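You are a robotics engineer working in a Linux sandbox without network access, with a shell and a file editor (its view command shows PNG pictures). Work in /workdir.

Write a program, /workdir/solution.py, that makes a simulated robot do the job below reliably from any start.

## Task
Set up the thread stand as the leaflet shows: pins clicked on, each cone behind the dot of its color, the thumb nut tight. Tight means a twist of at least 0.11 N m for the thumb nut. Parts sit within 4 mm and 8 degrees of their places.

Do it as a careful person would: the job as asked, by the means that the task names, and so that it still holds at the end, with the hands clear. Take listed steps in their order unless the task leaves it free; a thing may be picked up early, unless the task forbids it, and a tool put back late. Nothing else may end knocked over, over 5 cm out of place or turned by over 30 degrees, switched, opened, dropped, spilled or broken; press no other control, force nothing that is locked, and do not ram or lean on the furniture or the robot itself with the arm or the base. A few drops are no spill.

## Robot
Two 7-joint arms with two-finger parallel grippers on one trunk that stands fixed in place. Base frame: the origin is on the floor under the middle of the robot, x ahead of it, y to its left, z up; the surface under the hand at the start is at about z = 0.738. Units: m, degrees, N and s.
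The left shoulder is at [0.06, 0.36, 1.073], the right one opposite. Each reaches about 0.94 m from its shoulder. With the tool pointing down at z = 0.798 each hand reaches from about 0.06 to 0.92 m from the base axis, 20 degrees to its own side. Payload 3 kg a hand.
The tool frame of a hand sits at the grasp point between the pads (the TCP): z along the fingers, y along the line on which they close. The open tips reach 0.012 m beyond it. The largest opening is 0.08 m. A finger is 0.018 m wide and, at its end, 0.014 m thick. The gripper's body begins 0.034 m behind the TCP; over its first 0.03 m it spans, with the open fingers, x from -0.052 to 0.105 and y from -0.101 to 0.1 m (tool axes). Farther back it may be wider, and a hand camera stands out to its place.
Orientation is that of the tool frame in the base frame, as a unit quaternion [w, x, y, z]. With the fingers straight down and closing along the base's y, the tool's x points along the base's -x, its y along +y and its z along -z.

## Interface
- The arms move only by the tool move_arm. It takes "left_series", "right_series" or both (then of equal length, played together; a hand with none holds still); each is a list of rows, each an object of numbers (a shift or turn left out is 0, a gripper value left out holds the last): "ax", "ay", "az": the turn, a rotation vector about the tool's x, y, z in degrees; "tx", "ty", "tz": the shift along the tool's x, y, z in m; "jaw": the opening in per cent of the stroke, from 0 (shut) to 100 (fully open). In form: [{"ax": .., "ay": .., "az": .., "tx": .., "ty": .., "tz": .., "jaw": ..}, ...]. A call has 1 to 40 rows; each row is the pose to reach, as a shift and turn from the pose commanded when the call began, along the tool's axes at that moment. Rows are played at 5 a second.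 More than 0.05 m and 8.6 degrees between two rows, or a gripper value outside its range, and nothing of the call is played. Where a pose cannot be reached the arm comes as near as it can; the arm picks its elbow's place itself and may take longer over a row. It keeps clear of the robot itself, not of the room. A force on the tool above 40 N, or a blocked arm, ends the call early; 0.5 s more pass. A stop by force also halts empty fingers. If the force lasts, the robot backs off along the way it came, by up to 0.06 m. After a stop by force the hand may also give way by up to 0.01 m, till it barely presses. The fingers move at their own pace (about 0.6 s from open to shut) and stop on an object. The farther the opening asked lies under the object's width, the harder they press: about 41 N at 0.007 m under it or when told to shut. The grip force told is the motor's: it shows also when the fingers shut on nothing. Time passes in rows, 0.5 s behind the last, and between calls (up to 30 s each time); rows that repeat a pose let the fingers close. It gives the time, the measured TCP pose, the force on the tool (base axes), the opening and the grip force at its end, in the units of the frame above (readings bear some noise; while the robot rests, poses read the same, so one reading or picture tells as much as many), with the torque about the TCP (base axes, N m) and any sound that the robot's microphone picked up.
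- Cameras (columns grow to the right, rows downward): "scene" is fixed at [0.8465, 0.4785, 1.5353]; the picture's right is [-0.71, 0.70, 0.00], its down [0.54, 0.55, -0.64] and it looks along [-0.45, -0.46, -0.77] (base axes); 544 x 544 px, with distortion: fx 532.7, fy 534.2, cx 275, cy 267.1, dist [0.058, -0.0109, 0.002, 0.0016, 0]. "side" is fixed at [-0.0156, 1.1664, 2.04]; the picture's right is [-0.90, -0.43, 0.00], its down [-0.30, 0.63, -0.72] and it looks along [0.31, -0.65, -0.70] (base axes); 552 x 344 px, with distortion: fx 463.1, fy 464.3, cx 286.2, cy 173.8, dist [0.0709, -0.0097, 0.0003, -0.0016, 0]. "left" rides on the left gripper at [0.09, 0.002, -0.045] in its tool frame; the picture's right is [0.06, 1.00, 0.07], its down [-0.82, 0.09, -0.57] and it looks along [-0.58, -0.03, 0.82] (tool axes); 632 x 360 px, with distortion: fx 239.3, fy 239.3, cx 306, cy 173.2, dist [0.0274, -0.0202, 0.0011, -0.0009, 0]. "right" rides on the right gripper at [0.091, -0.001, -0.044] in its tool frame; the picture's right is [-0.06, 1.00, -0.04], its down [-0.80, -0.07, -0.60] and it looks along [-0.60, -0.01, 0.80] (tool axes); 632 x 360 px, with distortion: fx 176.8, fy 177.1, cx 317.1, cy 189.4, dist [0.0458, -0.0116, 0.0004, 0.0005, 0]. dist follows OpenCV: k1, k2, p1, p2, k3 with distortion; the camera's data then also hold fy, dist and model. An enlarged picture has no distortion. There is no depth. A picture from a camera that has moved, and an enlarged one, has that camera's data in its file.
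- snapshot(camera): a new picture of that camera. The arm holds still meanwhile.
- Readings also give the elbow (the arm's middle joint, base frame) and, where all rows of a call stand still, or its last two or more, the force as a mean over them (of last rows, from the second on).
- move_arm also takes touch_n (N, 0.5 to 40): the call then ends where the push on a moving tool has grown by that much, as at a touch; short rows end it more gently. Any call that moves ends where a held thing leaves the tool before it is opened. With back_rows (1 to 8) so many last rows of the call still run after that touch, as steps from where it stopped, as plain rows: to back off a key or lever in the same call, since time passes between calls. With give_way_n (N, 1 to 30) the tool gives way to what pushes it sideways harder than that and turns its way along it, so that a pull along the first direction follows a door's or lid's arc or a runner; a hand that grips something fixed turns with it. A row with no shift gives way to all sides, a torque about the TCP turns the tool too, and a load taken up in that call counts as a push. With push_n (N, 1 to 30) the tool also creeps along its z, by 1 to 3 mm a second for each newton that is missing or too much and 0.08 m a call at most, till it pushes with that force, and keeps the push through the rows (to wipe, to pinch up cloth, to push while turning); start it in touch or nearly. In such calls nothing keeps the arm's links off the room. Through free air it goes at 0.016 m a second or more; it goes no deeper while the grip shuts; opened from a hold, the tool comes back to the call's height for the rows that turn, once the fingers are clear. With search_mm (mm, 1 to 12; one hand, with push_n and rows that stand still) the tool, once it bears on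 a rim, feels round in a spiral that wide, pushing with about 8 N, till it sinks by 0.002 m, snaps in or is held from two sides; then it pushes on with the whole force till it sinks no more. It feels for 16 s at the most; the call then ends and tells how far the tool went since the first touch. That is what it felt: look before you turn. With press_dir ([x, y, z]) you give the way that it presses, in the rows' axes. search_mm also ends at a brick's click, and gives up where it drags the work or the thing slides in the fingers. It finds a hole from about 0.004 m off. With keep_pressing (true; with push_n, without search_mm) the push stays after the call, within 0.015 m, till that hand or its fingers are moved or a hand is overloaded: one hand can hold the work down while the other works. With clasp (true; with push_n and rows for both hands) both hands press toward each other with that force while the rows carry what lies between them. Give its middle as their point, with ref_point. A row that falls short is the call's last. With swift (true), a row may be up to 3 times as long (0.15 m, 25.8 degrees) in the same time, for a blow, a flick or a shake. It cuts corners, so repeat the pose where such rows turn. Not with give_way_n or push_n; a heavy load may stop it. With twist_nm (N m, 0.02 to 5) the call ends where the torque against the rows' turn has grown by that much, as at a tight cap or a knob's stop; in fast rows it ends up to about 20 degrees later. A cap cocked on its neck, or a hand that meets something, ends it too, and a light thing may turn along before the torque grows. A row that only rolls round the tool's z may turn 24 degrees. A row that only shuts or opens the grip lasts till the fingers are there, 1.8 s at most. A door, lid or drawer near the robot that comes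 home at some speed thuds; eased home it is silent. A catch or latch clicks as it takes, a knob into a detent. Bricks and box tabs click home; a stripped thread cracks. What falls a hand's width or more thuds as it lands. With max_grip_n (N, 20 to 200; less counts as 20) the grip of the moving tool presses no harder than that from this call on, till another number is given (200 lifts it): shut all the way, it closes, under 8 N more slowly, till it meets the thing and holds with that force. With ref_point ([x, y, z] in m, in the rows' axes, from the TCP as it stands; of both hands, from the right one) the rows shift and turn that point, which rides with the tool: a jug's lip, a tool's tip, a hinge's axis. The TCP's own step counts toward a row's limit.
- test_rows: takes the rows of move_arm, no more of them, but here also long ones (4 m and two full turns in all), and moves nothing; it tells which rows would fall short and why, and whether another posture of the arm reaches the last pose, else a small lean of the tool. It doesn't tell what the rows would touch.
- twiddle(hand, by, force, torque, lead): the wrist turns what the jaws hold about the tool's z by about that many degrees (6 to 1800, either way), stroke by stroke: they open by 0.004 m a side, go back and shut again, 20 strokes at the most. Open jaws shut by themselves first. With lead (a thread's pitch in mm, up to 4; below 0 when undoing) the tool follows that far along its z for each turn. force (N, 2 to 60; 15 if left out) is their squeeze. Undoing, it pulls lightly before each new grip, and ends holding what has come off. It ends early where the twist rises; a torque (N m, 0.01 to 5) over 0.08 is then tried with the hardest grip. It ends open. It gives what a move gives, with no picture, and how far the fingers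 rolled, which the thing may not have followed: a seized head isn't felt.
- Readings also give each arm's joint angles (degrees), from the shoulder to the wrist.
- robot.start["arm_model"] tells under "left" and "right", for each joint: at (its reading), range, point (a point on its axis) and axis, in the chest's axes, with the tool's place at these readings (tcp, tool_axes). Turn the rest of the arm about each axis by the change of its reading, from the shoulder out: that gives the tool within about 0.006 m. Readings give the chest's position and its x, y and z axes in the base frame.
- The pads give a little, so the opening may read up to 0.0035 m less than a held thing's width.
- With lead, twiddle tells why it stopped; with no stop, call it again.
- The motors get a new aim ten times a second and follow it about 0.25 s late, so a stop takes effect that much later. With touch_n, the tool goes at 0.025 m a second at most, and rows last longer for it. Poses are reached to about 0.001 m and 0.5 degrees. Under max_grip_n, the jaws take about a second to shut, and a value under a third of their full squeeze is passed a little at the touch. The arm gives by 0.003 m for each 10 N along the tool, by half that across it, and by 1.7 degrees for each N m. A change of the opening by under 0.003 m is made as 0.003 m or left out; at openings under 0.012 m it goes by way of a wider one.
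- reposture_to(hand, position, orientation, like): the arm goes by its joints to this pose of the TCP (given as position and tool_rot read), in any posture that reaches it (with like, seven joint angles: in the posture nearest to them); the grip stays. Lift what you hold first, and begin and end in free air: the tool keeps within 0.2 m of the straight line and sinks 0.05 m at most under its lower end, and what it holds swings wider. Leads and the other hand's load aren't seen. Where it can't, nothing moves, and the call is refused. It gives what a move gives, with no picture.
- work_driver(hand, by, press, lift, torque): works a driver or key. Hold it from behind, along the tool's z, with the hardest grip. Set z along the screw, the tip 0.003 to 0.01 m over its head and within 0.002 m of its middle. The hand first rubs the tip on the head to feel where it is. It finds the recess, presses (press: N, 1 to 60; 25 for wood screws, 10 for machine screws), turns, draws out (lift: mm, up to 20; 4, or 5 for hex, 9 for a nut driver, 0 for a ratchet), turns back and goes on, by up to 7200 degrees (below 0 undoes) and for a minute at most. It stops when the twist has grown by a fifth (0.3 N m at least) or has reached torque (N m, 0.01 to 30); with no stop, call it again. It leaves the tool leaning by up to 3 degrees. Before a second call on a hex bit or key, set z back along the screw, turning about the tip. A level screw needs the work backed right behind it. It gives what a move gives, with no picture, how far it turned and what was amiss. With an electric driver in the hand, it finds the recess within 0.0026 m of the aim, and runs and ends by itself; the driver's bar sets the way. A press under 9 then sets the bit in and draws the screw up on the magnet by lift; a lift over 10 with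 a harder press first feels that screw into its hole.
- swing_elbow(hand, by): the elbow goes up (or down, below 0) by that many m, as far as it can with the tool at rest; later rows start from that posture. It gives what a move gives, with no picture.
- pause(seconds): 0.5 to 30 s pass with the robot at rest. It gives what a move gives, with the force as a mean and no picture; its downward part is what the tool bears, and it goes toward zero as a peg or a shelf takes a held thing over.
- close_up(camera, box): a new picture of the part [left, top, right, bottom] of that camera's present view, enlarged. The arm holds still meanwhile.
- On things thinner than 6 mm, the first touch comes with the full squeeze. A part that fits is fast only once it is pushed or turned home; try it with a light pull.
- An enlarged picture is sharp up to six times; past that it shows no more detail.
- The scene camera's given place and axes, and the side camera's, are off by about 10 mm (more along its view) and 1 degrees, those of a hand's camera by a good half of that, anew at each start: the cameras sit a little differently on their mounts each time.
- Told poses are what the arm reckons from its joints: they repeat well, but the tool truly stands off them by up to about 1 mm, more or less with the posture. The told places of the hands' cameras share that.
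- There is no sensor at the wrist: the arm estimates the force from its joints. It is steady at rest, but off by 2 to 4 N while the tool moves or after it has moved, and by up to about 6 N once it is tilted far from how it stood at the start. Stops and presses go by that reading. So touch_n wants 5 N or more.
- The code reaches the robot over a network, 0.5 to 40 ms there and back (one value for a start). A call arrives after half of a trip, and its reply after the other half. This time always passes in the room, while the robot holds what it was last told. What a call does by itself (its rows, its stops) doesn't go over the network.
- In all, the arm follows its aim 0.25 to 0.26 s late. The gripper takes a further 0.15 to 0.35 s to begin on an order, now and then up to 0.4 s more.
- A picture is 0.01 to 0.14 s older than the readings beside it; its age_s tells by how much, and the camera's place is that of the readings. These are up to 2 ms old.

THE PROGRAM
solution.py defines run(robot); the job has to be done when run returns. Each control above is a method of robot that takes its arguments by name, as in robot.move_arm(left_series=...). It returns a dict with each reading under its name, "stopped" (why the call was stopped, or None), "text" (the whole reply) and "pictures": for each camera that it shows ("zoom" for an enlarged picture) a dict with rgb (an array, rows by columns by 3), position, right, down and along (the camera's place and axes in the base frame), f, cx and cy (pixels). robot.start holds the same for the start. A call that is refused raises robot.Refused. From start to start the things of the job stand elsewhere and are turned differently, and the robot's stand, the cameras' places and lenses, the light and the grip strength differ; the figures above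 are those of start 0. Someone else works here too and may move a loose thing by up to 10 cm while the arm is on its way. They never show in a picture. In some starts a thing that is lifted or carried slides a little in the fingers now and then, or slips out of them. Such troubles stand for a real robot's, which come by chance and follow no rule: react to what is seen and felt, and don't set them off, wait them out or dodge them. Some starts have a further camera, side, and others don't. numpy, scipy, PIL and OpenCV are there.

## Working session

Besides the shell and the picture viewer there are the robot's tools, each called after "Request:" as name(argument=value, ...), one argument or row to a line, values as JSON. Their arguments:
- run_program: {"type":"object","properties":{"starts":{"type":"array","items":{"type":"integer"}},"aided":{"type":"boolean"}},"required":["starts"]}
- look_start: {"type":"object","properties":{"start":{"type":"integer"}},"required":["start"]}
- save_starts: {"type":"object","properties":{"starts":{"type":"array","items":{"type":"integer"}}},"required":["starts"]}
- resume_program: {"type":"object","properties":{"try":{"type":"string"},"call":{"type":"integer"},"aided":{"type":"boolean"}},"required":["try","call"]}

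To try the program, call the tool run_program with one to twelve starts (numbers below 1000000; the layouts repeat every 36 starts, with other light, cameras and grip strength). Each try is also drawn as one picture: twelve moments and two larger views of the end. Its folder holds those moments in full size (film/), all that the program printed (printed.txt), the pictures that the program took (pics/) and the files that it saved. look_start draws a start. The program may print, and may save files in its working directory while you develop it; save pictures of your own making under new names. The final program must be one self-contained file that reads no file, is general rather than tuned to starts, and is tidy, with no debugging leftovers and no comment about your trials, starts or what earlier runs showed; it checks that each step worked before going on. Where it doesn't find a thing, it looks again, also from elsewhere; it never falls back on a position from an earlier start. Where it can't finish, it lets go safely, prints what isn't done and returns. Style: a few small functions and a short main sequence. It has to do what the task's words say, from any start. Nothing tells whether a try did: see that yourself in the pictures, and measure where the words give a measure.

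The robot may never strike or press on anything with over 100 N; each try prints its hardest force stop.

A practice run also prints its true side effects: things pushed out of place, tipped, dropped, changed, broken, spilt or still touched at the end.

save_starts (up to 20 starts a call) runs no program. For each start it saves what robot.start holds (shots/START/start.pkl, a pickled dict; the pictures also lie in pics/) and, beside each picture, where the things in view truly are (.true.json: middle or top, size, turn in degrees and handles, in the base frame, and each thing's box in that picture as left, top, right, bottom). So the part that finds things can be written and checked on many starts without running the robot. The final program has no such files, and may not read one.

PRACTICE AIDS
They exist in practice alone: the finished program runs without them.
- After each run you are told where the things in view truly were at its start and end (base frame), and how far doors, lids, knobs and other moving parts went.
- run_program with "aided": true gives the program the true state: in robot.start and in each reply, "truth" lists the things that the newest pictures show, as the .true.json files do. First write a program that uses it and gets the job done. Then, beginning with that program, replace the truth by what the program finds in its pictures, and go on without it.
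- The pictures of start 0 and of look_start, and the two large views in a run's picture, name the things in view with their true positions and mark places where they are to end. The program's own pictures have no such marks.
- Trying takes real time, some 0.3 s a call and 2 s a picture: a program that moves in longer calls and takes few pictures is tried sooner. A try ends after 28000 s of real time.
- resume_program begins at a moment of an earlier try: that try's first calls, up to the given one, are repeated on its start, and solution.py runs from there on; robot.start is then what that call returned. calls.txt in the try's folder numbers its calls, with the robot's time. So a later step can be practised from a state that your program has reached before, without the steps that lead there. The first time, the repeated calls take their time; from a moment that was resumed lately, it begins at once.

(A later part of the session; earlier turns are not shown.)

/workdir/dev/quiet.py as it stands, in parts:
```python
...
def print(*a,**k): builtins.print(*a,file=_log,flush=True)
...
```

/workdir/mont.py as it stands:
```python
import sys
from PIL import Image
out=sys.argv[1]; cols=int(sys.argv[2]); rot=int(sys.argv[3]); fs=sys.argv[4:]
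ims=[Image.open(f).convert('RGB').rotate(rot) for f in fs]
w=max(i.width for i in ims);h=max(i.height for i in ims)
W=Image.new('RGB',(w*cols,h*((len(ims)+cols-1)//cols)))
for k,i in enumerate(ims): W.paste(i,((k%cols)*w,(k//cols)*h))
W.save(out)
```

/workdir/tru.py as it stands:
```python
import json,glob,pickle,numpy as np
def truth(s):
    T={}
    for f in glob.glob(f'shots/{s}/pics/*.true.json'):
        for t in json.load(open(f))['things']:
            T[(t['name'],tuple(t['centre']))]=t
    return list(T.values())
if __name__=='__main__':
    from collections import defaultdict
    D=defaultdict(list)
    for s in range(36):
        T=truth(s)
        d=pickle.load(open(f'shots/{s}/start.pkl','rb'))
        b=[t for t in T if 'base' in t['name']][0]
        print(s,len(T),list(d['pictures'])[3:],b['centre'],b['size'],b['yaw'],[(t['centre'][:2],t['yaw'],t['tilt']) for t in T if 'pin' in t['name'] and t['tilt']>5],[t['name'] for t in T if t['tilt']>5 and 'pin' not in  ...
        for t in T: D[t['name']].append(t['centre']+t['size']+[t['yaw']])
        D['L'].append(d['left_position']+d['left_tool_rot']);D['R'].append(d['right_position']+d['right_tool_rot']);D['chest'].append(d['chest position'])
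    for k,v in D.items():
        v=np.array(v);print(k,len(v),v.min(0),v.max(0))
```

View /workdir/start0/pics/000_scene.png

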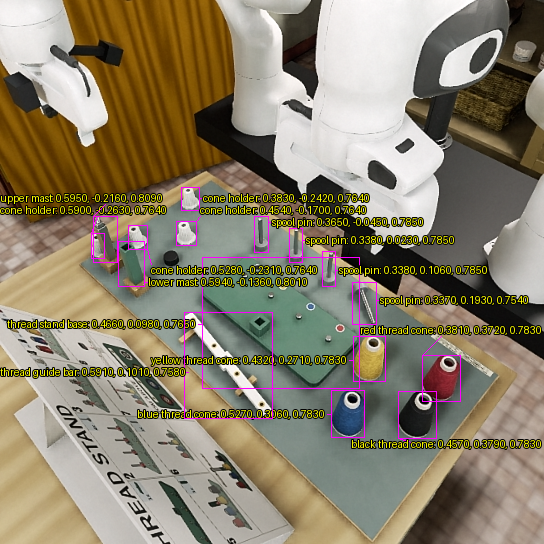

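```bash
cd /workdir && sed -n 57,200p solution.py; cat runs/007_start0/log.txt; cat dev/geo1.py dev/geo2.py dev/geo3.py; cat shots/0/pics/000_left.true.json | head -c 1500
```

```text
import builtins
_log=open('log.txt','w')
def print(*a,**k): builtins.print(*a,file=_log,flush=True)
KNOWN=('time','left_','right_','chest','left joints','right joints','stops so far','stopped in')
def extra(r):
    e=[l for l in r['text'].split('\n') if not l.startswith(KNOWN)]
    if e: print('      >>',e)
import os,socket
def run(robot):
    b=Bot(robot);h='left'
    print(os.cpu_count(),socket.gethostname(),os.getcwd(),os.path.exists('/workdir/tru.py'),os.environ.get('OMP_NUM_THREADS'),cv2.getNumThreads() if (cv2:=__import__('cv2')) else 0)
    up=lambda T,d:pose([0,0,d])@T
    cmd=b.tool(h);meas=b.tool
    def go(T,**k):
        nonlocal cmd
        b.tool=lambda h:cmd
        rows=b.rows(h,[T],**k);b.tool=meas
        b.call('move_arm',left_series=rows);cmd=T
        print('cmd',np.round(T[:3,3]*1e3,1),'err',np.round((meas(h)-T)[:3,3]*1e3,1),Rot.from_matrix((inv(T)@meas(h))[:3,:3]).as_rotvec(degrees=True).round(2))
    go(down([.5,.2,.98]));go(down([.5,.2,.95]),step=.01);go(down([.5,.2,.95]))
    for d in(.0003,.0006,.001,.002,.0015,.001): go(down([.5+d,.2+d,.95]))
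    for z in(.947,.944,.93,.96): go(down([.501,.201,z]),step=.005)
    go(down([.55,.1,.98],40));go(down([.45,.3,.98],-40,20));go(down([.5,.2,.98]))
    for yaw,tilt in((0,0),(180,30),(180,45),(180,55)):
        for d in(.78,.79,.80,.81) if not tilt else(.87,.88,.89,.90,.91):
            Ts=[down([.6,.36,1.],-yaw/2),down([.7,.36,.95],-yaw*.99,tilt),down([.06+d,.36,.82],-yaw*.99,tilt)]
            rows=[b.rows(h,[T])[-1] for T in Ts]
            print(tilt,d,b.call('test_rows',left_series=rows)['text'][-150:])
    B=pose([.4660,.0982,.763],[0,0,-88.8])
    P=pose([.3159,.1596,.758],[0,0,57])@pose(r=(0,96.6,0))
    T=P@pose([0,0,.035])@DOWN@pose(r=(0,-96.6,0));T[2,3]=.745+.014
    b.go(h,up(T,.15),jaw=30);b.go(h,down([.3385,.1063,.9]));b.go(h,down([.3385,.1063,.807]),step=.015);b.jaw(h,0);b.go(h,down([.3385,.1063,.88]))
    S=down((B@[.099,-.018,.062,1])[:3]);b.go(h,up(S,.05),up(S,.012));b.go(h,up(S,.011))
    for f in(8,15,28):
        r=b.call('move_arm',left_series=[{}]*5,push_n=f);extra(r);print(f,r['time'],(b.tool(h)-S)[:3,3]*1e3,r['left_contact_force'],r['left_mean force'],b.dt)
    r=b.call('pause',seconds=.5);print(r['left_mean force'])
    r=b.call('move_arm',left_series=[{'tz':-.007}]);print((b.tool(h)-S)[:3,3]*1e3,r['left_contact_force'])
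    b.jaw(h,30);b.go(h,up(S,.1))
    G=pose([0,0,.062])@DOWN@pose(r=(0,-56,0));T=P@G;T[2,3]=.745+.0165;G=inv(P)@T
    b.go(h,down([.432,.271,.92]),jaw=70);b.go(h,down([.432,.271,.81]),step=.015);b.jaw(h,0);b.go(h,down([.432,.271,.92]),down([.55,.4,.92]),down([.55,.4,.83]));b.go(h,down([.55,.4,.809]),step=.004,touch_n=8);b.jaw(h,70);b.go(h,down([.55,.4,.95]))
    b.go(h,up(T,.15),jaw=25);b.go(h,up(T,.06));b.at(h,(P@[0,0,.04,1])[:3],.05);r=b.go(h,T,step=.005,touch_n=9);print(r['left_joint angles']);b.at('scene',T[:3,3],.1)
    if not r['stopped']:
        b.jaw(h,0);b.go(h,up(T,.03),step=.01);b.go(h,up(T,.17));b.at(h,(b.tool(h)@inv(G)@[0,0,.04,1])[:3],.05)
        S=pose((B@[-.099,-.018,0,1])[:3],[0,0,-110])@G
        r=b.go(h,up(S,.1));print(r['left_joint angles']);b.go(h,up(S,.03));b.go(h,up(S,.012),step=.004,touch_n=9);b.at(h,(B@[-.099,-.018,.03,1])[:3],.04);b.at('scene',S[:3,3],.12)
        d=list(map(float,-S[2,:3]))
        for f in(8,15,28):
            r=b.call('move_arm',left_series=[{}]*5,push_n=f,press_dir=d);extra(r);print(f,r['time'],(b.tool(h)-S)[:3,3]*1e3,r['left_contact_force'],r['stopped']);b.at(h,(B@[-.099,-.018,.03,1])[:3],.04)
        b.call('move_arm',left_series=[dict(zip(('tx','ty','tz'),[-.005*x for x in d]))]);b.jaw(h,30);b.go(h,up(S,.06));b.at(h,(B@[-.099,-.018,.04,1])[:3],.05)
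    b.save()
2 vm /workdir/runs/007_start0 True 1 2
cmd [500. 200. 980.] err [ 0.3 -0.2  0.4] [-0.    0.   -0.11]
cmd [500. 200. 950.] err [ 0.6 -0.5  0.6] [-0.    0.   -0.11]
cmd [500. 200. 950.] err [ 0.5 -0.4  0.4] [-0.    0.   -0.11]
cmd [500.3 200.3 950. ] err [ 0.2 -0.7  0.5] [-0.    0.   -0.11]
cmd [500.6 200.6 950. ] err [-0.1 -1.   0.5] [-0.    0.   -0.11]
cmd [501. 201. 950.] err [ 0.1 -0.5  0.3] [-0.    0.   -0.11]
cmd [502. 202. 950.] err [ 0.3 -0.5  0.7] [-0.    0.   -0.11]
cmd [501.5 201.5 950. ] err [0.7 0.  0.6] [-0.    0.   -0.11]
cmd [501. 201. 950.] err [ 0.4 -0.5  0.3] [-0.    0.   -0.11]
cmd [501. 201. 947.] err [ 0.4 -0.5  0.5] [-0.    0.   -0.11]
cmd [501. 201. 944.] err [ 0.4 -0.3  0.2] [-0.    0.   -0.11]
cmd [501. 201. 930.] err [ 0.7 -0.6 -0.4] [-0.    0.   -0.11]
cmd [501. 201. 960.] err [ 0.3 -0.1  0.7] [-0.    0.   -0.11]
cmd [550. 100. 980.] err [ 0.3 -0.8  0.5] [-0.32 -0.12 -0.13]
cmd [450. 300. 980.] err [-0.3  0.2  0.1] [-0.03 -0.14  0.14]
cmd [500. 200. 980.] err [ 0.1 -0.3  0.4] [ 0.11 -0.11 -0.23]
0 0.78 every row is in reach
0 0.79 every row is in reach
0 0.8 every row is in reach
0 0.81 6 m and 0.0 degrees; no clear posture reaches the last pose from here; it does with the tool turned by [21.0, -21.0, 0.0] degrees about the base axes)
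30 0.87 every row is in reach
30 0.88 every row is in reach
30 0.89 every row is in reach
30 0.9 left hand would fall short: row 3 (row 3: the arm is stretched; short by 0.012 m and 0.0 degrees; no clear posture reaches the last pose from here)
30 0.91 left hand would fall short: row 3 (row 3: the arm is stretched; short by 0.022 m and 0.0 degrees; no clear posture reaches the last pose from here)
45 0.87 every row is in reach
45 0.88 every row is in reach
45 0.89 every row is in reach
45 0.9 every row is in reach
45 0.91 left hand would fall short: row 3 (row 3: the arm is stretched; short by 0.005 m and 0.0 degrees; no clear posture reaches the last pose from here)
55 0.87 every row is in reach
55 0.88 every row is in reach
55 0.89 every row is in reach
55 0.9 every row is in reach
55 0.91 left hand would fall short: row 3 (row 3: the arm is stretched; short by 0.005 m and 0.0 degrees; another posture of the arm reaches the last pose)
l t 21.2 n 9 p [0.3345, 0.1898, 0.9091] err [-0.3  1.   0.1] [ 0.11 -0.2   0.28] F [0.6, -0.7, -1.5] op 0.0238 0.1 
l t 23.8 n 9 p [0.3386, 0.1062, 0.8996] err [ 0.1 -0.1 -0.4] [ 0.11  0.34 -0.11] F [-0.7, -1.6, -0.2] op 0.0238 0.2 
l t 25.7 n 7 p [0.3385, 0.1061, 0.8073] err [ 0.  -0.2  0.3] [-0.    0.34 -0.11] F [0.0, 0.1, -0.2] op 0.0238 0.0 
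jaw 0 26.8 0.0081 41.0 [0.2, 0.6, -0.3]
l t 28.0 n 3 p [0.3383, 0.1071, 0.8801] err [-0.2  0.8  0.1] [0.34 0.23 0.34] F [-0.8, -1.7, -0.8] op 0.0081 41.1 
l t 30.1 n 8 p [0.4507, -0.0014, 0.8367] err [ 0.6 -0.2 -0.3] [-0.11 -0.23 -0.23] F [-0.7, 0.5, -1.2] op 0.0081 40.9 
l t 30.8 n 1 p [0.4501, -0.0009, 0.8368] err [0.  0.3 0.8] [-0.11 -0.23 -0.23] F [0.0, 0.1, -0.6] op 0.0081 40.7 
8 32.3 [ 0.42275273 -0.04474878  6.2       ] [-1.1, 0.5, 6.4] [-0.9, 0.53, 4.7] 2.0862152576446533
15 33.8 [ 0.82275273 -0.64474878  4.7       ] [-3.0, 1.7, 14.2] [-2.76, 1.65, 12.47] 2.0230929851531982
      >> ['heard: snap']
28 35.4 [ 1.22275273 -1.14474878  0.5       ] [-4.4, 6.7, 28.4] [-3.72, 5.56, 24.72] 2.28450870513916
[-4.23, 6.66, 28.2]
[ 1.22275273 -1.04474878  0.4       ] [2.1, -0.1, 10.4]
jaw 30 38.6 0.0241 0.1 [1.4, -0.4, 0.4]
l t 40.0 n 4 p [0.4501, 0.0, 0.9205] err [ 0.   1.2 -4.5] [-0.    0.23 -0.23] F [0.5, 0.7, 0.1] op 0.0241 0.1 
l t 42.5 n 10 p [0.4339, 0.2717, 0.9203] err [1.9 0.7 0.3] [0.11 0.23 0.46] F [0.0, 0.0, 0.7] op 0.056 0.0 
l t 44.8 n 8 p [0.4317, 0.2704, 0.8095] err [-0.3 -0.6 -0.5] [-0.11 -0.23  0.  ] F [-0.6, -0.1, -0.3] op 0.056 0.0 
jaw 0 46.4 0.0375 40.9 [-0.3, -1.3, 0.4]
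l t 49.8 n 14 p [0.5503, 0.4006, 0.8296] err [ 0.3  0.6 -0.4] [0.   0.34 0.  ] F [0.3, -0.1, -0.9] op 0.0375 41.1 
l t 51.5 n 6 p [0.5496, 0.3997, 0.8094] err [-0.4 -0.3  0.4] [ 0.   -0.46  0.  ] F [0.0, -2.2, 2.5] op 0.0375 40.7 
jaw 70 52.4 0.0566 0.0 [0.4, -2.0, 1.1]
l t 53.9 n 5 p [0.5512, 0.4003, 0.9495] err [ 1.2  0.3 -0.5] [0.   0.23 0.  ] F [0.1, -0.7, 0.4] op 0.0566 0.1 
l t 56.4 n 10 p [0.3493, 0.2106, 0.9123] err [-0.1 -0.7  0.8] [ 0.2  -0.06 -0.26] F [0.2, -2.6, -1.5] op 0.0204 0.1 
l t 57.7 n 4 p [0.3494, 0.2116, 0.8212] err [-0.   0.3 -0.3] [-0.21  0.1   0.24] F [-1.5, -1.4, 1.5] op 0.0204 0.0 
l t 60.7 n 12 p [0.3496, 0.2112, 0.7614] err [ 0.2 -0.1 -0.1] [-0.12 -0.02  0.16] F [-0.3, -3.0, 0.6] op 0.0204 0.1 
[6.3, 19.9, 7.7, 152.0, 60.3, 41.7, 13.1]
jaw 0 62.0 0.007 41.2 [-0.2, -3.0, 0.6]
l t 63.3 n 4 p [0.3496, 0.2115, 0.7918] err [0.2 0.2 0.3] [ 0.2  -0.06 -0.26] F [-1.3, -2.8, -1.1] op 0.007 41.0 
l t 64.9 n 5 p [0.3489, 0.2112, 0.9318] err [-0.5 -0.1  0.3] [ 0.02 -0.11 -0.06] F [-2.6, -1.3, -2.1] op 0.007 41.4 
l t 70.5 n 25 p [0.4499, 0.2068, 0.9228] err [ 0.4  0.1 -1. ] [ 0.03 -0.24 -0.35] F [-1.5, -2.8, -1.3] op 0.007 40.8 
[8.5, 5.9, -6.4, 141.6, 57.3, 71.2, -147.1]
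l t 71.6 n 3 p [0.4499, 0.2064, 0.8534] err [ 0.4 -0.3 -0.4] [-0.09 -0.06  0.26] F [-1.6, -2.5, -0.5] op 0.007 41.0 
l t 73.1 n 5 p [0.4495, 0.207, 0.8368] err [-0.   0.3  1. ] [ 0.26  0.12 -0.03] F [-1.5, -2.3, -1.3] op 0.007 41.5 
8 74.7 [-0.44090388  0.27957974  6.52133404] [-1.8, -3.2, 6.8] None
15 76.2 [0.25909612 0.07957974 4.32133404] [-3.0, -2.1, 12.6] None
      >> ['heard: snap']
28 77.8 [ 0.45909612 -0.02042026  0.02133404] [-7.1, -2.3, 28.8] None
jaw 30 80.0 0.0238 0.0 [-0.9, -2.9, -0.3]
l t 81.1 n 2 p [0.4495, 0.2059, 0.8807] err [-0.  -0.8 -3.1] [-0.37  0.42  0.09] F [-1.7, -4.3, 0.3] op 0.0238 0.1 
from vis0 import *
L=pickle.load(open('../runs/004_start0/log.pkl','rb'));M=pickle.load(open('mount0.pkl','rb'))
V=lambda *I:[(L[i],told(L[i])@M[L[i]['cam']]) for i in I]
def base(A,B,R,h,c,dy,sy,dr,dR,sr,sh,sc,ky,ka,kr,kh,ha,hb,pitch=66):
    S=[solid(-h,-c,R,a=A-R,b=B-R),solid(-c,0,R,R-c,a=A-R,b=B-R,rims=2),solid(0,kh,kr,a=ka-kr,y=ky),mark(kh,1,a=ha-1,y=ky),mark(kh-1,.1,a=hb,y=ky)]
    for x in(-1.5,-.5,.5,1.5):S+=[mark(0,dr,x=x*pitch,y=dy),mark(0,dR,x=x*pitch,y=dy),solid(0,sh-sc,sr,x=x*pitch,y=sy),solid(sh-sc,sh,sr,sr-sc,x=x*pitch,y=sy,rims=2)]
    return S
if __name__=='__main__':
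  T,d=geofit(V(11,12,4,*[i for i in range(22) if i not in(11,12,4)],*range(38,44)),base,dict(A=137,B=62,R=14,h=16,c=2.5,dy=-50,sy=-20,dr=6,dR=7.5,sr=5,sh=9,sc=1,ky=38,ka=13,kr=2,kh=24,ha=8,hb=7),pose([.466,.0985,.763],[0,0,-89]),free=(1,1,1,1,1,1),out='../pics/m1.png',rot=.1)
  print(d.round(2))
from geo1 import *
import sys
def pin(R,h,r,H,c): return [solid(0,h,R),solid(h,H-c,r),solid(H-c,H,r,r-c,rims=2)]
def holder(R,h,r0,r1,H,q): return [solid(0,h,R),solid(h,H,r0,r1),mark(H,q)]
def cone(R,h,r0,r1,h1,rt,H,q): return [solid(0,h,R,rims=1),solid(h,h1,r0,r1),solid(h1,H,rt),mark(H,q)]
def nut(R,H,c): return [solid(0,H-c,R),solid(H-c,H,R,R-c,rims=2)]
def bar(A,B,z0,z1,k,q,e1,e2,r0,r1,H=10): return [solid(z0,z1,1.5,a=A-1.5,b=B-1.5),solid(0,H,2,a=k-2),mark(H,.5,a=q-.5)]+[mark(z1,r,x=x) for r in(r0,r1) for x in(e1,-e1,e2,-e2)]
def lower(k,H,q,q2,w,wh,zb): return [solid(zb,H,2,a=k-2),mark(H,1,a=q-1),mark(H-1,.1,a=q2),solid(0,wh,1.5,a=w-1.5)]
def upper(k,h1,t,h2,r,H,w,wh,zb): return [solid(zb,h1,1.5,a=k-1.5),solid(h1,h2,1,a=t-1),solid(h2,H-1,r),solid(H-1,H,r,r-1,rims=2),solid(0,wh,1.5,a=w-1.5)]
z0=.7467
if __name__=='__main__':
  T,d=geofit(V(11,12,4,*[i for i in range(22) if i not in(11,12,4)]),base,dict(A=137,B=62,R=14,h=16,c=3,dy=-50,sy=-18,dr=6,dR=7.5,sr=5,sh=8,sc=1.2,ky=42,ka=13,kr=2,kh=24,ha=7.5,hb=6.3),pose([.4664,.0984,.7629],[0,0,-89.05]),free=(1,1,1,1,1,1),out='../pics/g0.png',rot=.1)
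  geofit(V(24,29),pin,dict(R=13,h=13,r=4,H=80,c=1.3),pose([.338,.106,z0]),out='../pics/g1.png',shift=.4)
  geofit(V(22,27),cone,dict(R=22,h=3,r0=23.5,r1=16,h1=68,rt=10,H=77,q=7),pose([.432,.271,z0]),out='../pics/g2.png',shift=.4)
  geofit(V(25,30,26,31),bar,dict(A=115,B=7,z0=1,z1=9,k=11.5,q=7,e1=33,e2=99,r0=3,r1=5),pose([.591,.101,z0+.008],[0,0,82]),free=(1,1,1,0,0,1),out='../pics/g3.png',shift=.4)
  z0=.746
  geofit(V(44,50),holder,dict(R=18.5,h=3,r0=12.5,r1=9.5,H=38,q=4.5),pose([.456,-.172,z0]),out='../pics/g4.png',shift=.4)
  geofit(V(45,51,44),nut,dict(R=14,H=16,c=1),pose([.506,-.131,z0]),out='../pics/g5.png',shift=.4,sigs=(20,15,8,5,3,2,1,1))
  geofit(V(46,49,52,55),lower,dict(k=10,H=111,q=7.5,q2=6.3,w=17,wh=20,zb=21),pose([.596,-.137,z0],[0,0,-88.5]),free=(1,1,0,0,0,1),out='../pics/g6.png',shift=.4)
  geofit(V(47,48,53,54),upper,dict(k=8.5,h1=106,t=6,h2=115,r=3,H=127,w=17,wh=20,zb=21),pose([.597,-.217,z0],[0,0,-88.5]),free=(1,1,0,0,0,1),out='../pics/g7.png',shift=.4)
  I=[cv2.imread(f'../pics/g{i}.png') for i in range(8)]
  cv2.imwrite('../pics/m1.png',np.vstack([np.hstack([I[i][:,:600] for i in r]) for r in([1,2,3],[4,5,6])]+[np.hstack([I[6][:,600:1200],I[7][:,:1200]])]))
from geo2 import *
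def bar(A,B,z0,z1,k,q,e1,e2,r0,r1,H): return [solid(z0,z1,1.5,a=(A-k)/2-1,b=B-1.5,x=s*(A+k-1)/2) for s in(1,-1)]+[solid(0,H,2,a=k-2),mark(H-.8,.1,a=q)]+[mark(z1,r,x=x) for r in(r0,r1) for x in(e1,-e1,e2,-e2)]
z0=.745
T,d=geofit(V(11,12,4,*[i for i in range(22) if i not in(11,12,4)]),base,dict(A=137,B=62,R=14,h=16,c=3,dy=-50,sy=-18,dr=6,dR=7.5,sr=5,sh=8,sc=1.2,ky=44,ka=13,kr=3,kh=22,ha=7.5,hb=6.3),pose([.4664,.0984,.7629],[0,0,-88.8]),free=(1,1,1,1,1,1),out='../pics/g0.png',rot=.05,shift=.4);print(d.round(2)[:9])
geofit(V(24,29),pin,dict(R=13,h=14,r=4,H=80,c=1.3),pose([.338,.106,z0]),out='../pics/g1.png',shift=.2)
geofit(V(23,28),pin,dict(R=13,h=14,r=4,H=80,c=1.3),pose([.337,.193,.754],[0,0,57])@pose(r=(0,98,0))@pose([0,0,-.04]),free=(1,1,1,1,1,0),shift=.2)
geofit(V(22,27),cone,dict(R=23,h=3,r0=23.5,r1=17,h1=68,rt=10.5,H=77,q=7.5),pose([.432,.271,z0]),out='../pics/g2.png',shift=.2)
geofit(V(25,30,26,31),bar,dict(A=115,B=7.5,z0=1,z1=9,k=11.5,q=6.5,e1=33,e2=99,r0=3,r1=5,H=10),pose([.591,.101,z0+.008],[0,0,82]),free=(1,1,1,0,0,1),out='../pics/g3.png',shift=.2)
geofit(V(44,50),holder,dict(R=18.5,h=4,r0=13,r1=10,H=38,q=4.5),pose([.454,-.170,z0]),out='../pics/g4.png',shift=.2,free=(1,1,1,0,0,0))
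geofit(V(45,51,44),nut,dict(R=15,H=16,c=1),pose([.514,-.140,z0]),out='../pics/g5.png',shift=.2,sigs=(15,8,5,3,2,1,1))
geofit(V(46,49,52,55),lower,dict(k=10,H=111,q=7.5,q2=6.3,w=18,wh=20,zb=21),pose([.594,-.136,z0],[0,0,-88.5]),free=(1,1,1,0,0,1),out='../pics/g6.png',shift=.2)
geofit(V(47,48,53,54),upper,dict(k=8.5,h1=105,t=6,h2=114,r=3,H=126,w=18,wh=20,zb=21),pose([.595,-.216,z0],[0,0,-88.5]),free=(1,1,1,0,0,1),out='../pics/g7.png',shift=.2)
I=[cv2.imread(f'../pics/g{i}.png') for i in range(8)]
cv2.imwrite('../pics/m1.png',cv2.resize(np.vstack([np.hstack([I[i][:,:600] for i in r]) for r in([2,3,4],)]+[np.hstack([I[5][:,:600],I[7][:,:1200]])]),None,fx=.75,fy=.75,interpolation=cv2.INTER_AREA))
{"time_s": 0.0, "things": [{"name": "thread stand base", "centre": [0.466, 0.098, 0.765], "size": [0.274, 0.124, 0.04], "yaw": -89.0, "tilt": 0, "foot_top_z": [0.745, 0.785], "box": [139, 18, 338, 117]}, {"name": "cone holder", "centre": [0.59, -0.263, 0.764], "size": [0.037, 0.037, 0.038], "yaw": -81.0, "tilt": 0, "foot_top_z": [0.745, 0.783], "box": [34, 117, 65, 140]}, {"name": "red thread cone", "centre": [0.381, 0.372, 0.783], "size": [0.047, 0.047, 0.077], "yaw": -141.0, "tilt": 0, "foot_top_z": [0.745, 0.822], "box": [429, -9, 493, 37]}, {"name": "cone holder", "centre": [0.383, -0.242, 0.764], "size": [0.037, 0.037, 0.038], "yaw": 102.0, "tilt": 0, "foot_top_z": [0.745, 0.783], "box": [-24, -22, 23, 18]}, {"name": "blue thread cone", "centre": [0.527, 0.306, 0.783], "size": [0.047, 0.047, 0.077], "yaw": 96.0, "tilt": 0, "foot_top_z": [0.745, 0.822], "box": [358, 105, 393, 148]}, {"name": "cone holder", "centre": [0.454, -0.17, 0.764], "size": [0.037, 0.037, 0.038], "yaw": 141.0, "tilt": 0, "foot_top_z": [0.745, 0.783], "box": [42, 35, 85, 64]}, {"name": "yellow thread cone",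 "centre": [0.432, 0.271, 0.783], "size": [0.047, 0.047, 0.077], "yaw": 132.0, "tilt": 0, "foot_top_z": [0.745, 0.822], "box": [346, 34, 384, 78]}, {"name": "cone holder", "centre": [0.528, -0.231, 0.764], "size": [0.037, 0.037, 0.038], "yaw": 2.0, "tilt": 0, "foot_top_z": [0.745, 0.783], "box": [32, 83, 71, 108]}, {"name": "black thread cone", "centre": [0.457, 0.379, 0.783], "size": [0.047, 0.047
```

View /workdir/pics/m1.png

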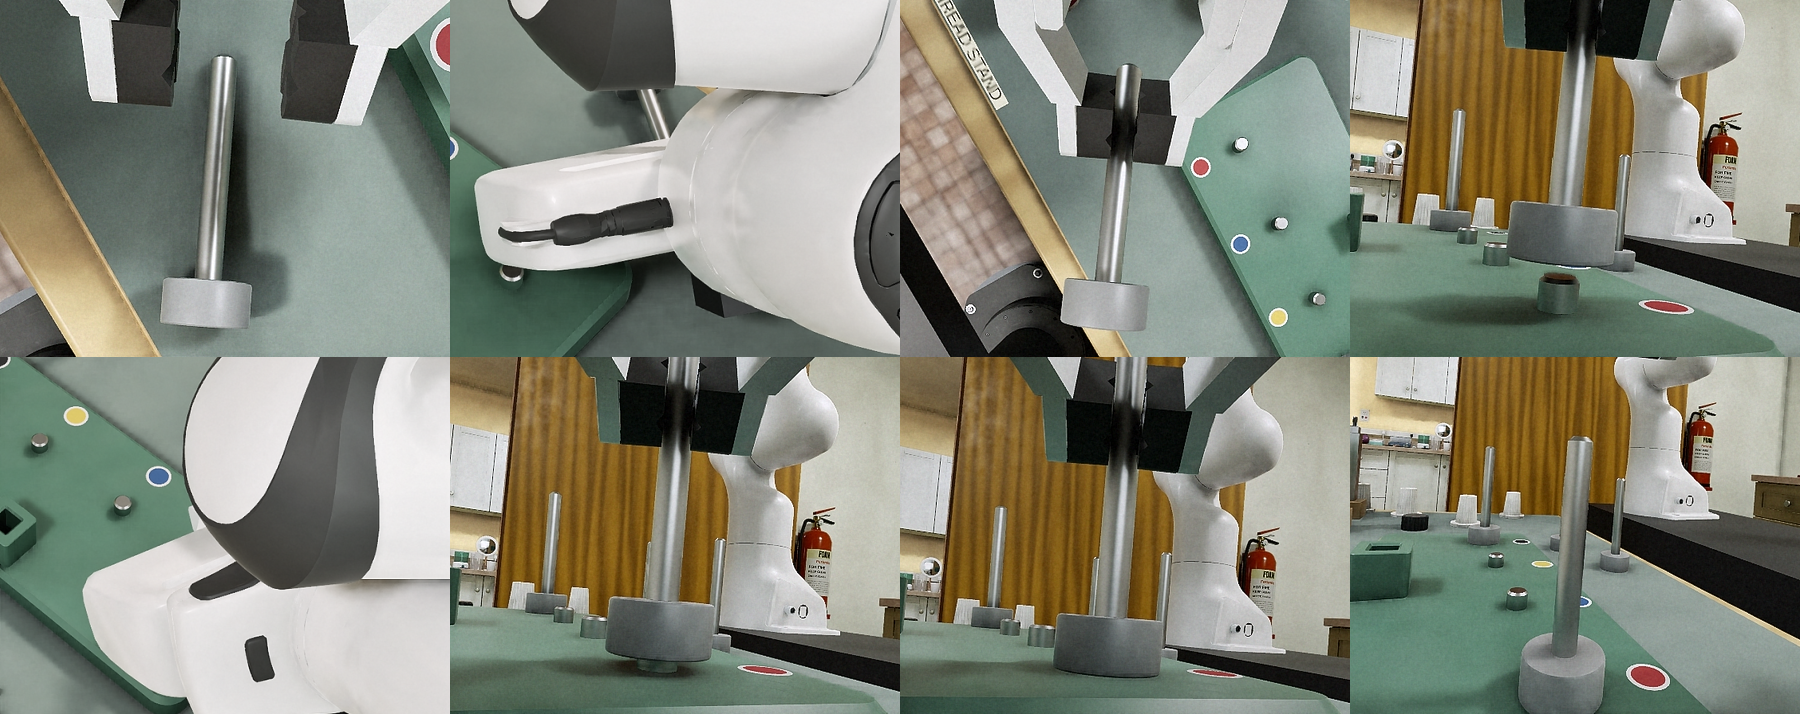

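```bash
cd /workdir && python mont.py pics/m1.png 3 0 $(for s in 3 9 11 16 23 28; do ls shots/$s/pics/*scene.png; done) && python - <<'E'
import pickle
d=pickle.load(open('shots/0/start.pkl','rb'))
print({k:v for k,v in d.items() if k not in('pictures','text')})
for c,p in d['pictures'].items(): print(c,{k:(v if k!='rgb' else v.shape) for k,v in p.items()})
E
```

```text
{'stopped': None, 'time': 0.0, 'left_position': [0.4729, 0.2154, 1.073], 'left_tool_rot': [0.0, -0.001, 1.0, 0.0], 'left_contact_force': [0.0, 0.0, 0.0], 'left_wrist_torque': [0.0, 0.0, 0.0], 'left_opening': 0.0801, 'left_gripper_force': 0.2, 'left_joint angles': [10.5, -19.2, 8.3, 138.6, 3.2, 60.4, 16.9], 'left_elbow': [0.0308, 0.3532, 1.398], 'right_position': [0.5947, -0.1965, 1.0741], 'right_tool_rot': [-0.001, -0.002, 1.0, -0.001], 'right_contact_force': [0.0, 0.0, 0.0], 'right_wrist_torque': [0.0, 0.0, 0.0], 'right_opening': 0.0801, 'right_gripper_force': 0.0, 'right_joint angles': [12.6, 1.9, 4.5, 115.8, -0.2, 62.4, 16.9], 'right_elbow': [0.1489, -0.3341, 1.386], 'chest position': [-0.0001, 0.0, 1.0729], 'chest axes': [[1.0, 0.0004, 0.0], [-0.0004, 1.0, 0.0], [0.0, 0.0, 1.0]], 'arm_model': {'left': {'at': [10.48, -19.17, 8.34, 138.63, 3.15, 60.38, 16.88], 'range': [[-164.0, 164.0], [-99.0, 99.0], [-164.0, 164.0], [6.0, 174.0], [-164.0, 164.0], [-33.0, 179.0], [-209.0, 119.0]], 'point': [[0.06, 0.36, 0.0], [0.06, 0.36, 0.0], [-0.042, 0.3789, 0.2985], [0.0316, 0.3531, 0.3253], [0.3888, 0.2405, 0.2071], [0.3888, 0.2405, 0.2071], [0.4731, 0.215, 0.1001]], 'axis': [[0.0, 0.0, -1.0], [0.1819, 0.9833, 0.0], [0.3229, -0.0597, -0.9446], [0.3146, 0.948, 0.0476], [-0.8322, 0.2514, 0.4942], [0.289, 0.9573, -0.0002], [0.0, 0.0002, 1.0]], 'slides': [False, False, False, False, False, False, False], 'tcp': [0.4731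, 0.215, 0.0001], 'tool_axes': [[-1.0, -0.0015, 0.0], [-0.0015, 1.0, -0.0002], [0.0, -0.0002, -1.0]]}, 'right': {'at': [12.57, 1.85, 4.46, 115.79, -0.21, 62.44, 16.94], 'range': [[-164.0, 164.0], [-99.0, 99.0], [-164.0, 164.0], [6.0, 174.0], [-164.0, 164.0], [-33.0, 179.0], [-209.0, 119.0]], 'point': [[0.06, -0.36, 0.0], [0.06, -0.36, 0.0], [0.07, -0.3578, 0.3158], [0.1488, -0.3336, 0.3132], [0.5106, -0.2225, 0.2081], [0.5106, -0.2225, 0.2081], [0.5946, -0.1967, 0.101]], 'axis': [[0.0, 0.0, 1.0], [-0.2177, 0.976, 0.0], [0.0316, 0.007, 0.9995], [-0.2929, 0.9561, 0.0025], [0.8467, 0.2606, -0.4639], [-0.2945, 0.9556, -0.0007], [-0.001, -0.001, -1.0]], 'slides': [False, False, False, False, False, False, False], 'tcp': [0.5945, -0.1968, 0.001], 'tool_axes': [[-1.0, -0.0032, 0.001], [-0.0032, 1.0, -0.001], [-0.001, -0.001, -1.0]]}}}
scene {'position': array([0.8465, 0.4785, 1.5353]), 'right': array([-0.7126,  0.7015,  0.    ]), 'down': array([ 0.5378,  0.5463, -0.6422]), 'along': array([-0.4505, -0.4576, -0.7665]), 'f': 532.7, 'cx': 275.0, 'cy': 267.1, 'fy': 534.2, 'dist': array([ 0.058 , -0.0109,  0.002 ,  0.0016,  0.    ]), 'model': 'radial', 'age_s': 0.047, 'rgb': (544, 544, 3)}
right {'position': array([ 0.503 , -0.1973,  1.1177]), 'right': array([0.0581, 0.9977, 0.0348]), 'down': array([ 0.7974, -0.0675,  0.5996]), 'along': array([ 0.6007, -0.0071, -0.7995]), 'f': 176.8, 'cx': 317.1, 'cy': 189.4, 'fy': 177.1, 'dist': array([ 0.0458, -0.0116,  0.0004,  0.0005,  0.    ]), 'model': 'radial', 'age_s': 0.031, 'rgb': (360, 632, 3)}
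left {'position': array([0.383 , 0.218 , 1.1184]), 'right': array([-0.0618,  0.9952, -0.0751]), 'down': array([0.8149, 0.0938, 0.5721]), 'along': array([ 0.5764, -0.0258, -0.8167]), 'f': 239.3, 'cx': 306.0, 'cy': 173.2, 'fy': 239.3, 'dist': array([ 0.0274, -0.0202,  0.0011, -0.0009,  0.    ]), 'model': 'radial', 'age_s': 0.039, 'rgb': (360, 632, 3)}
side {'position': array([-0.0156,  1.1664,  2.04  ]), 'right': array([-0.904 , -0.4275,  0.    ]), 'down': array([-0.2974,  0.6289, -0.7184]), 'along': array([ 0.3071, -0.6494, -0.6957]), 'f': 463.1, 'cx': 286.2, 'cy': 173.8, 'fy': 464.3, 'dist': array([ 0.0709, -0.0097,  0.0003, -0.0016,  0.    ]), 'model': 'radial', 'age_s': 0.046, 'rgb': (344, 552, 3)}
```

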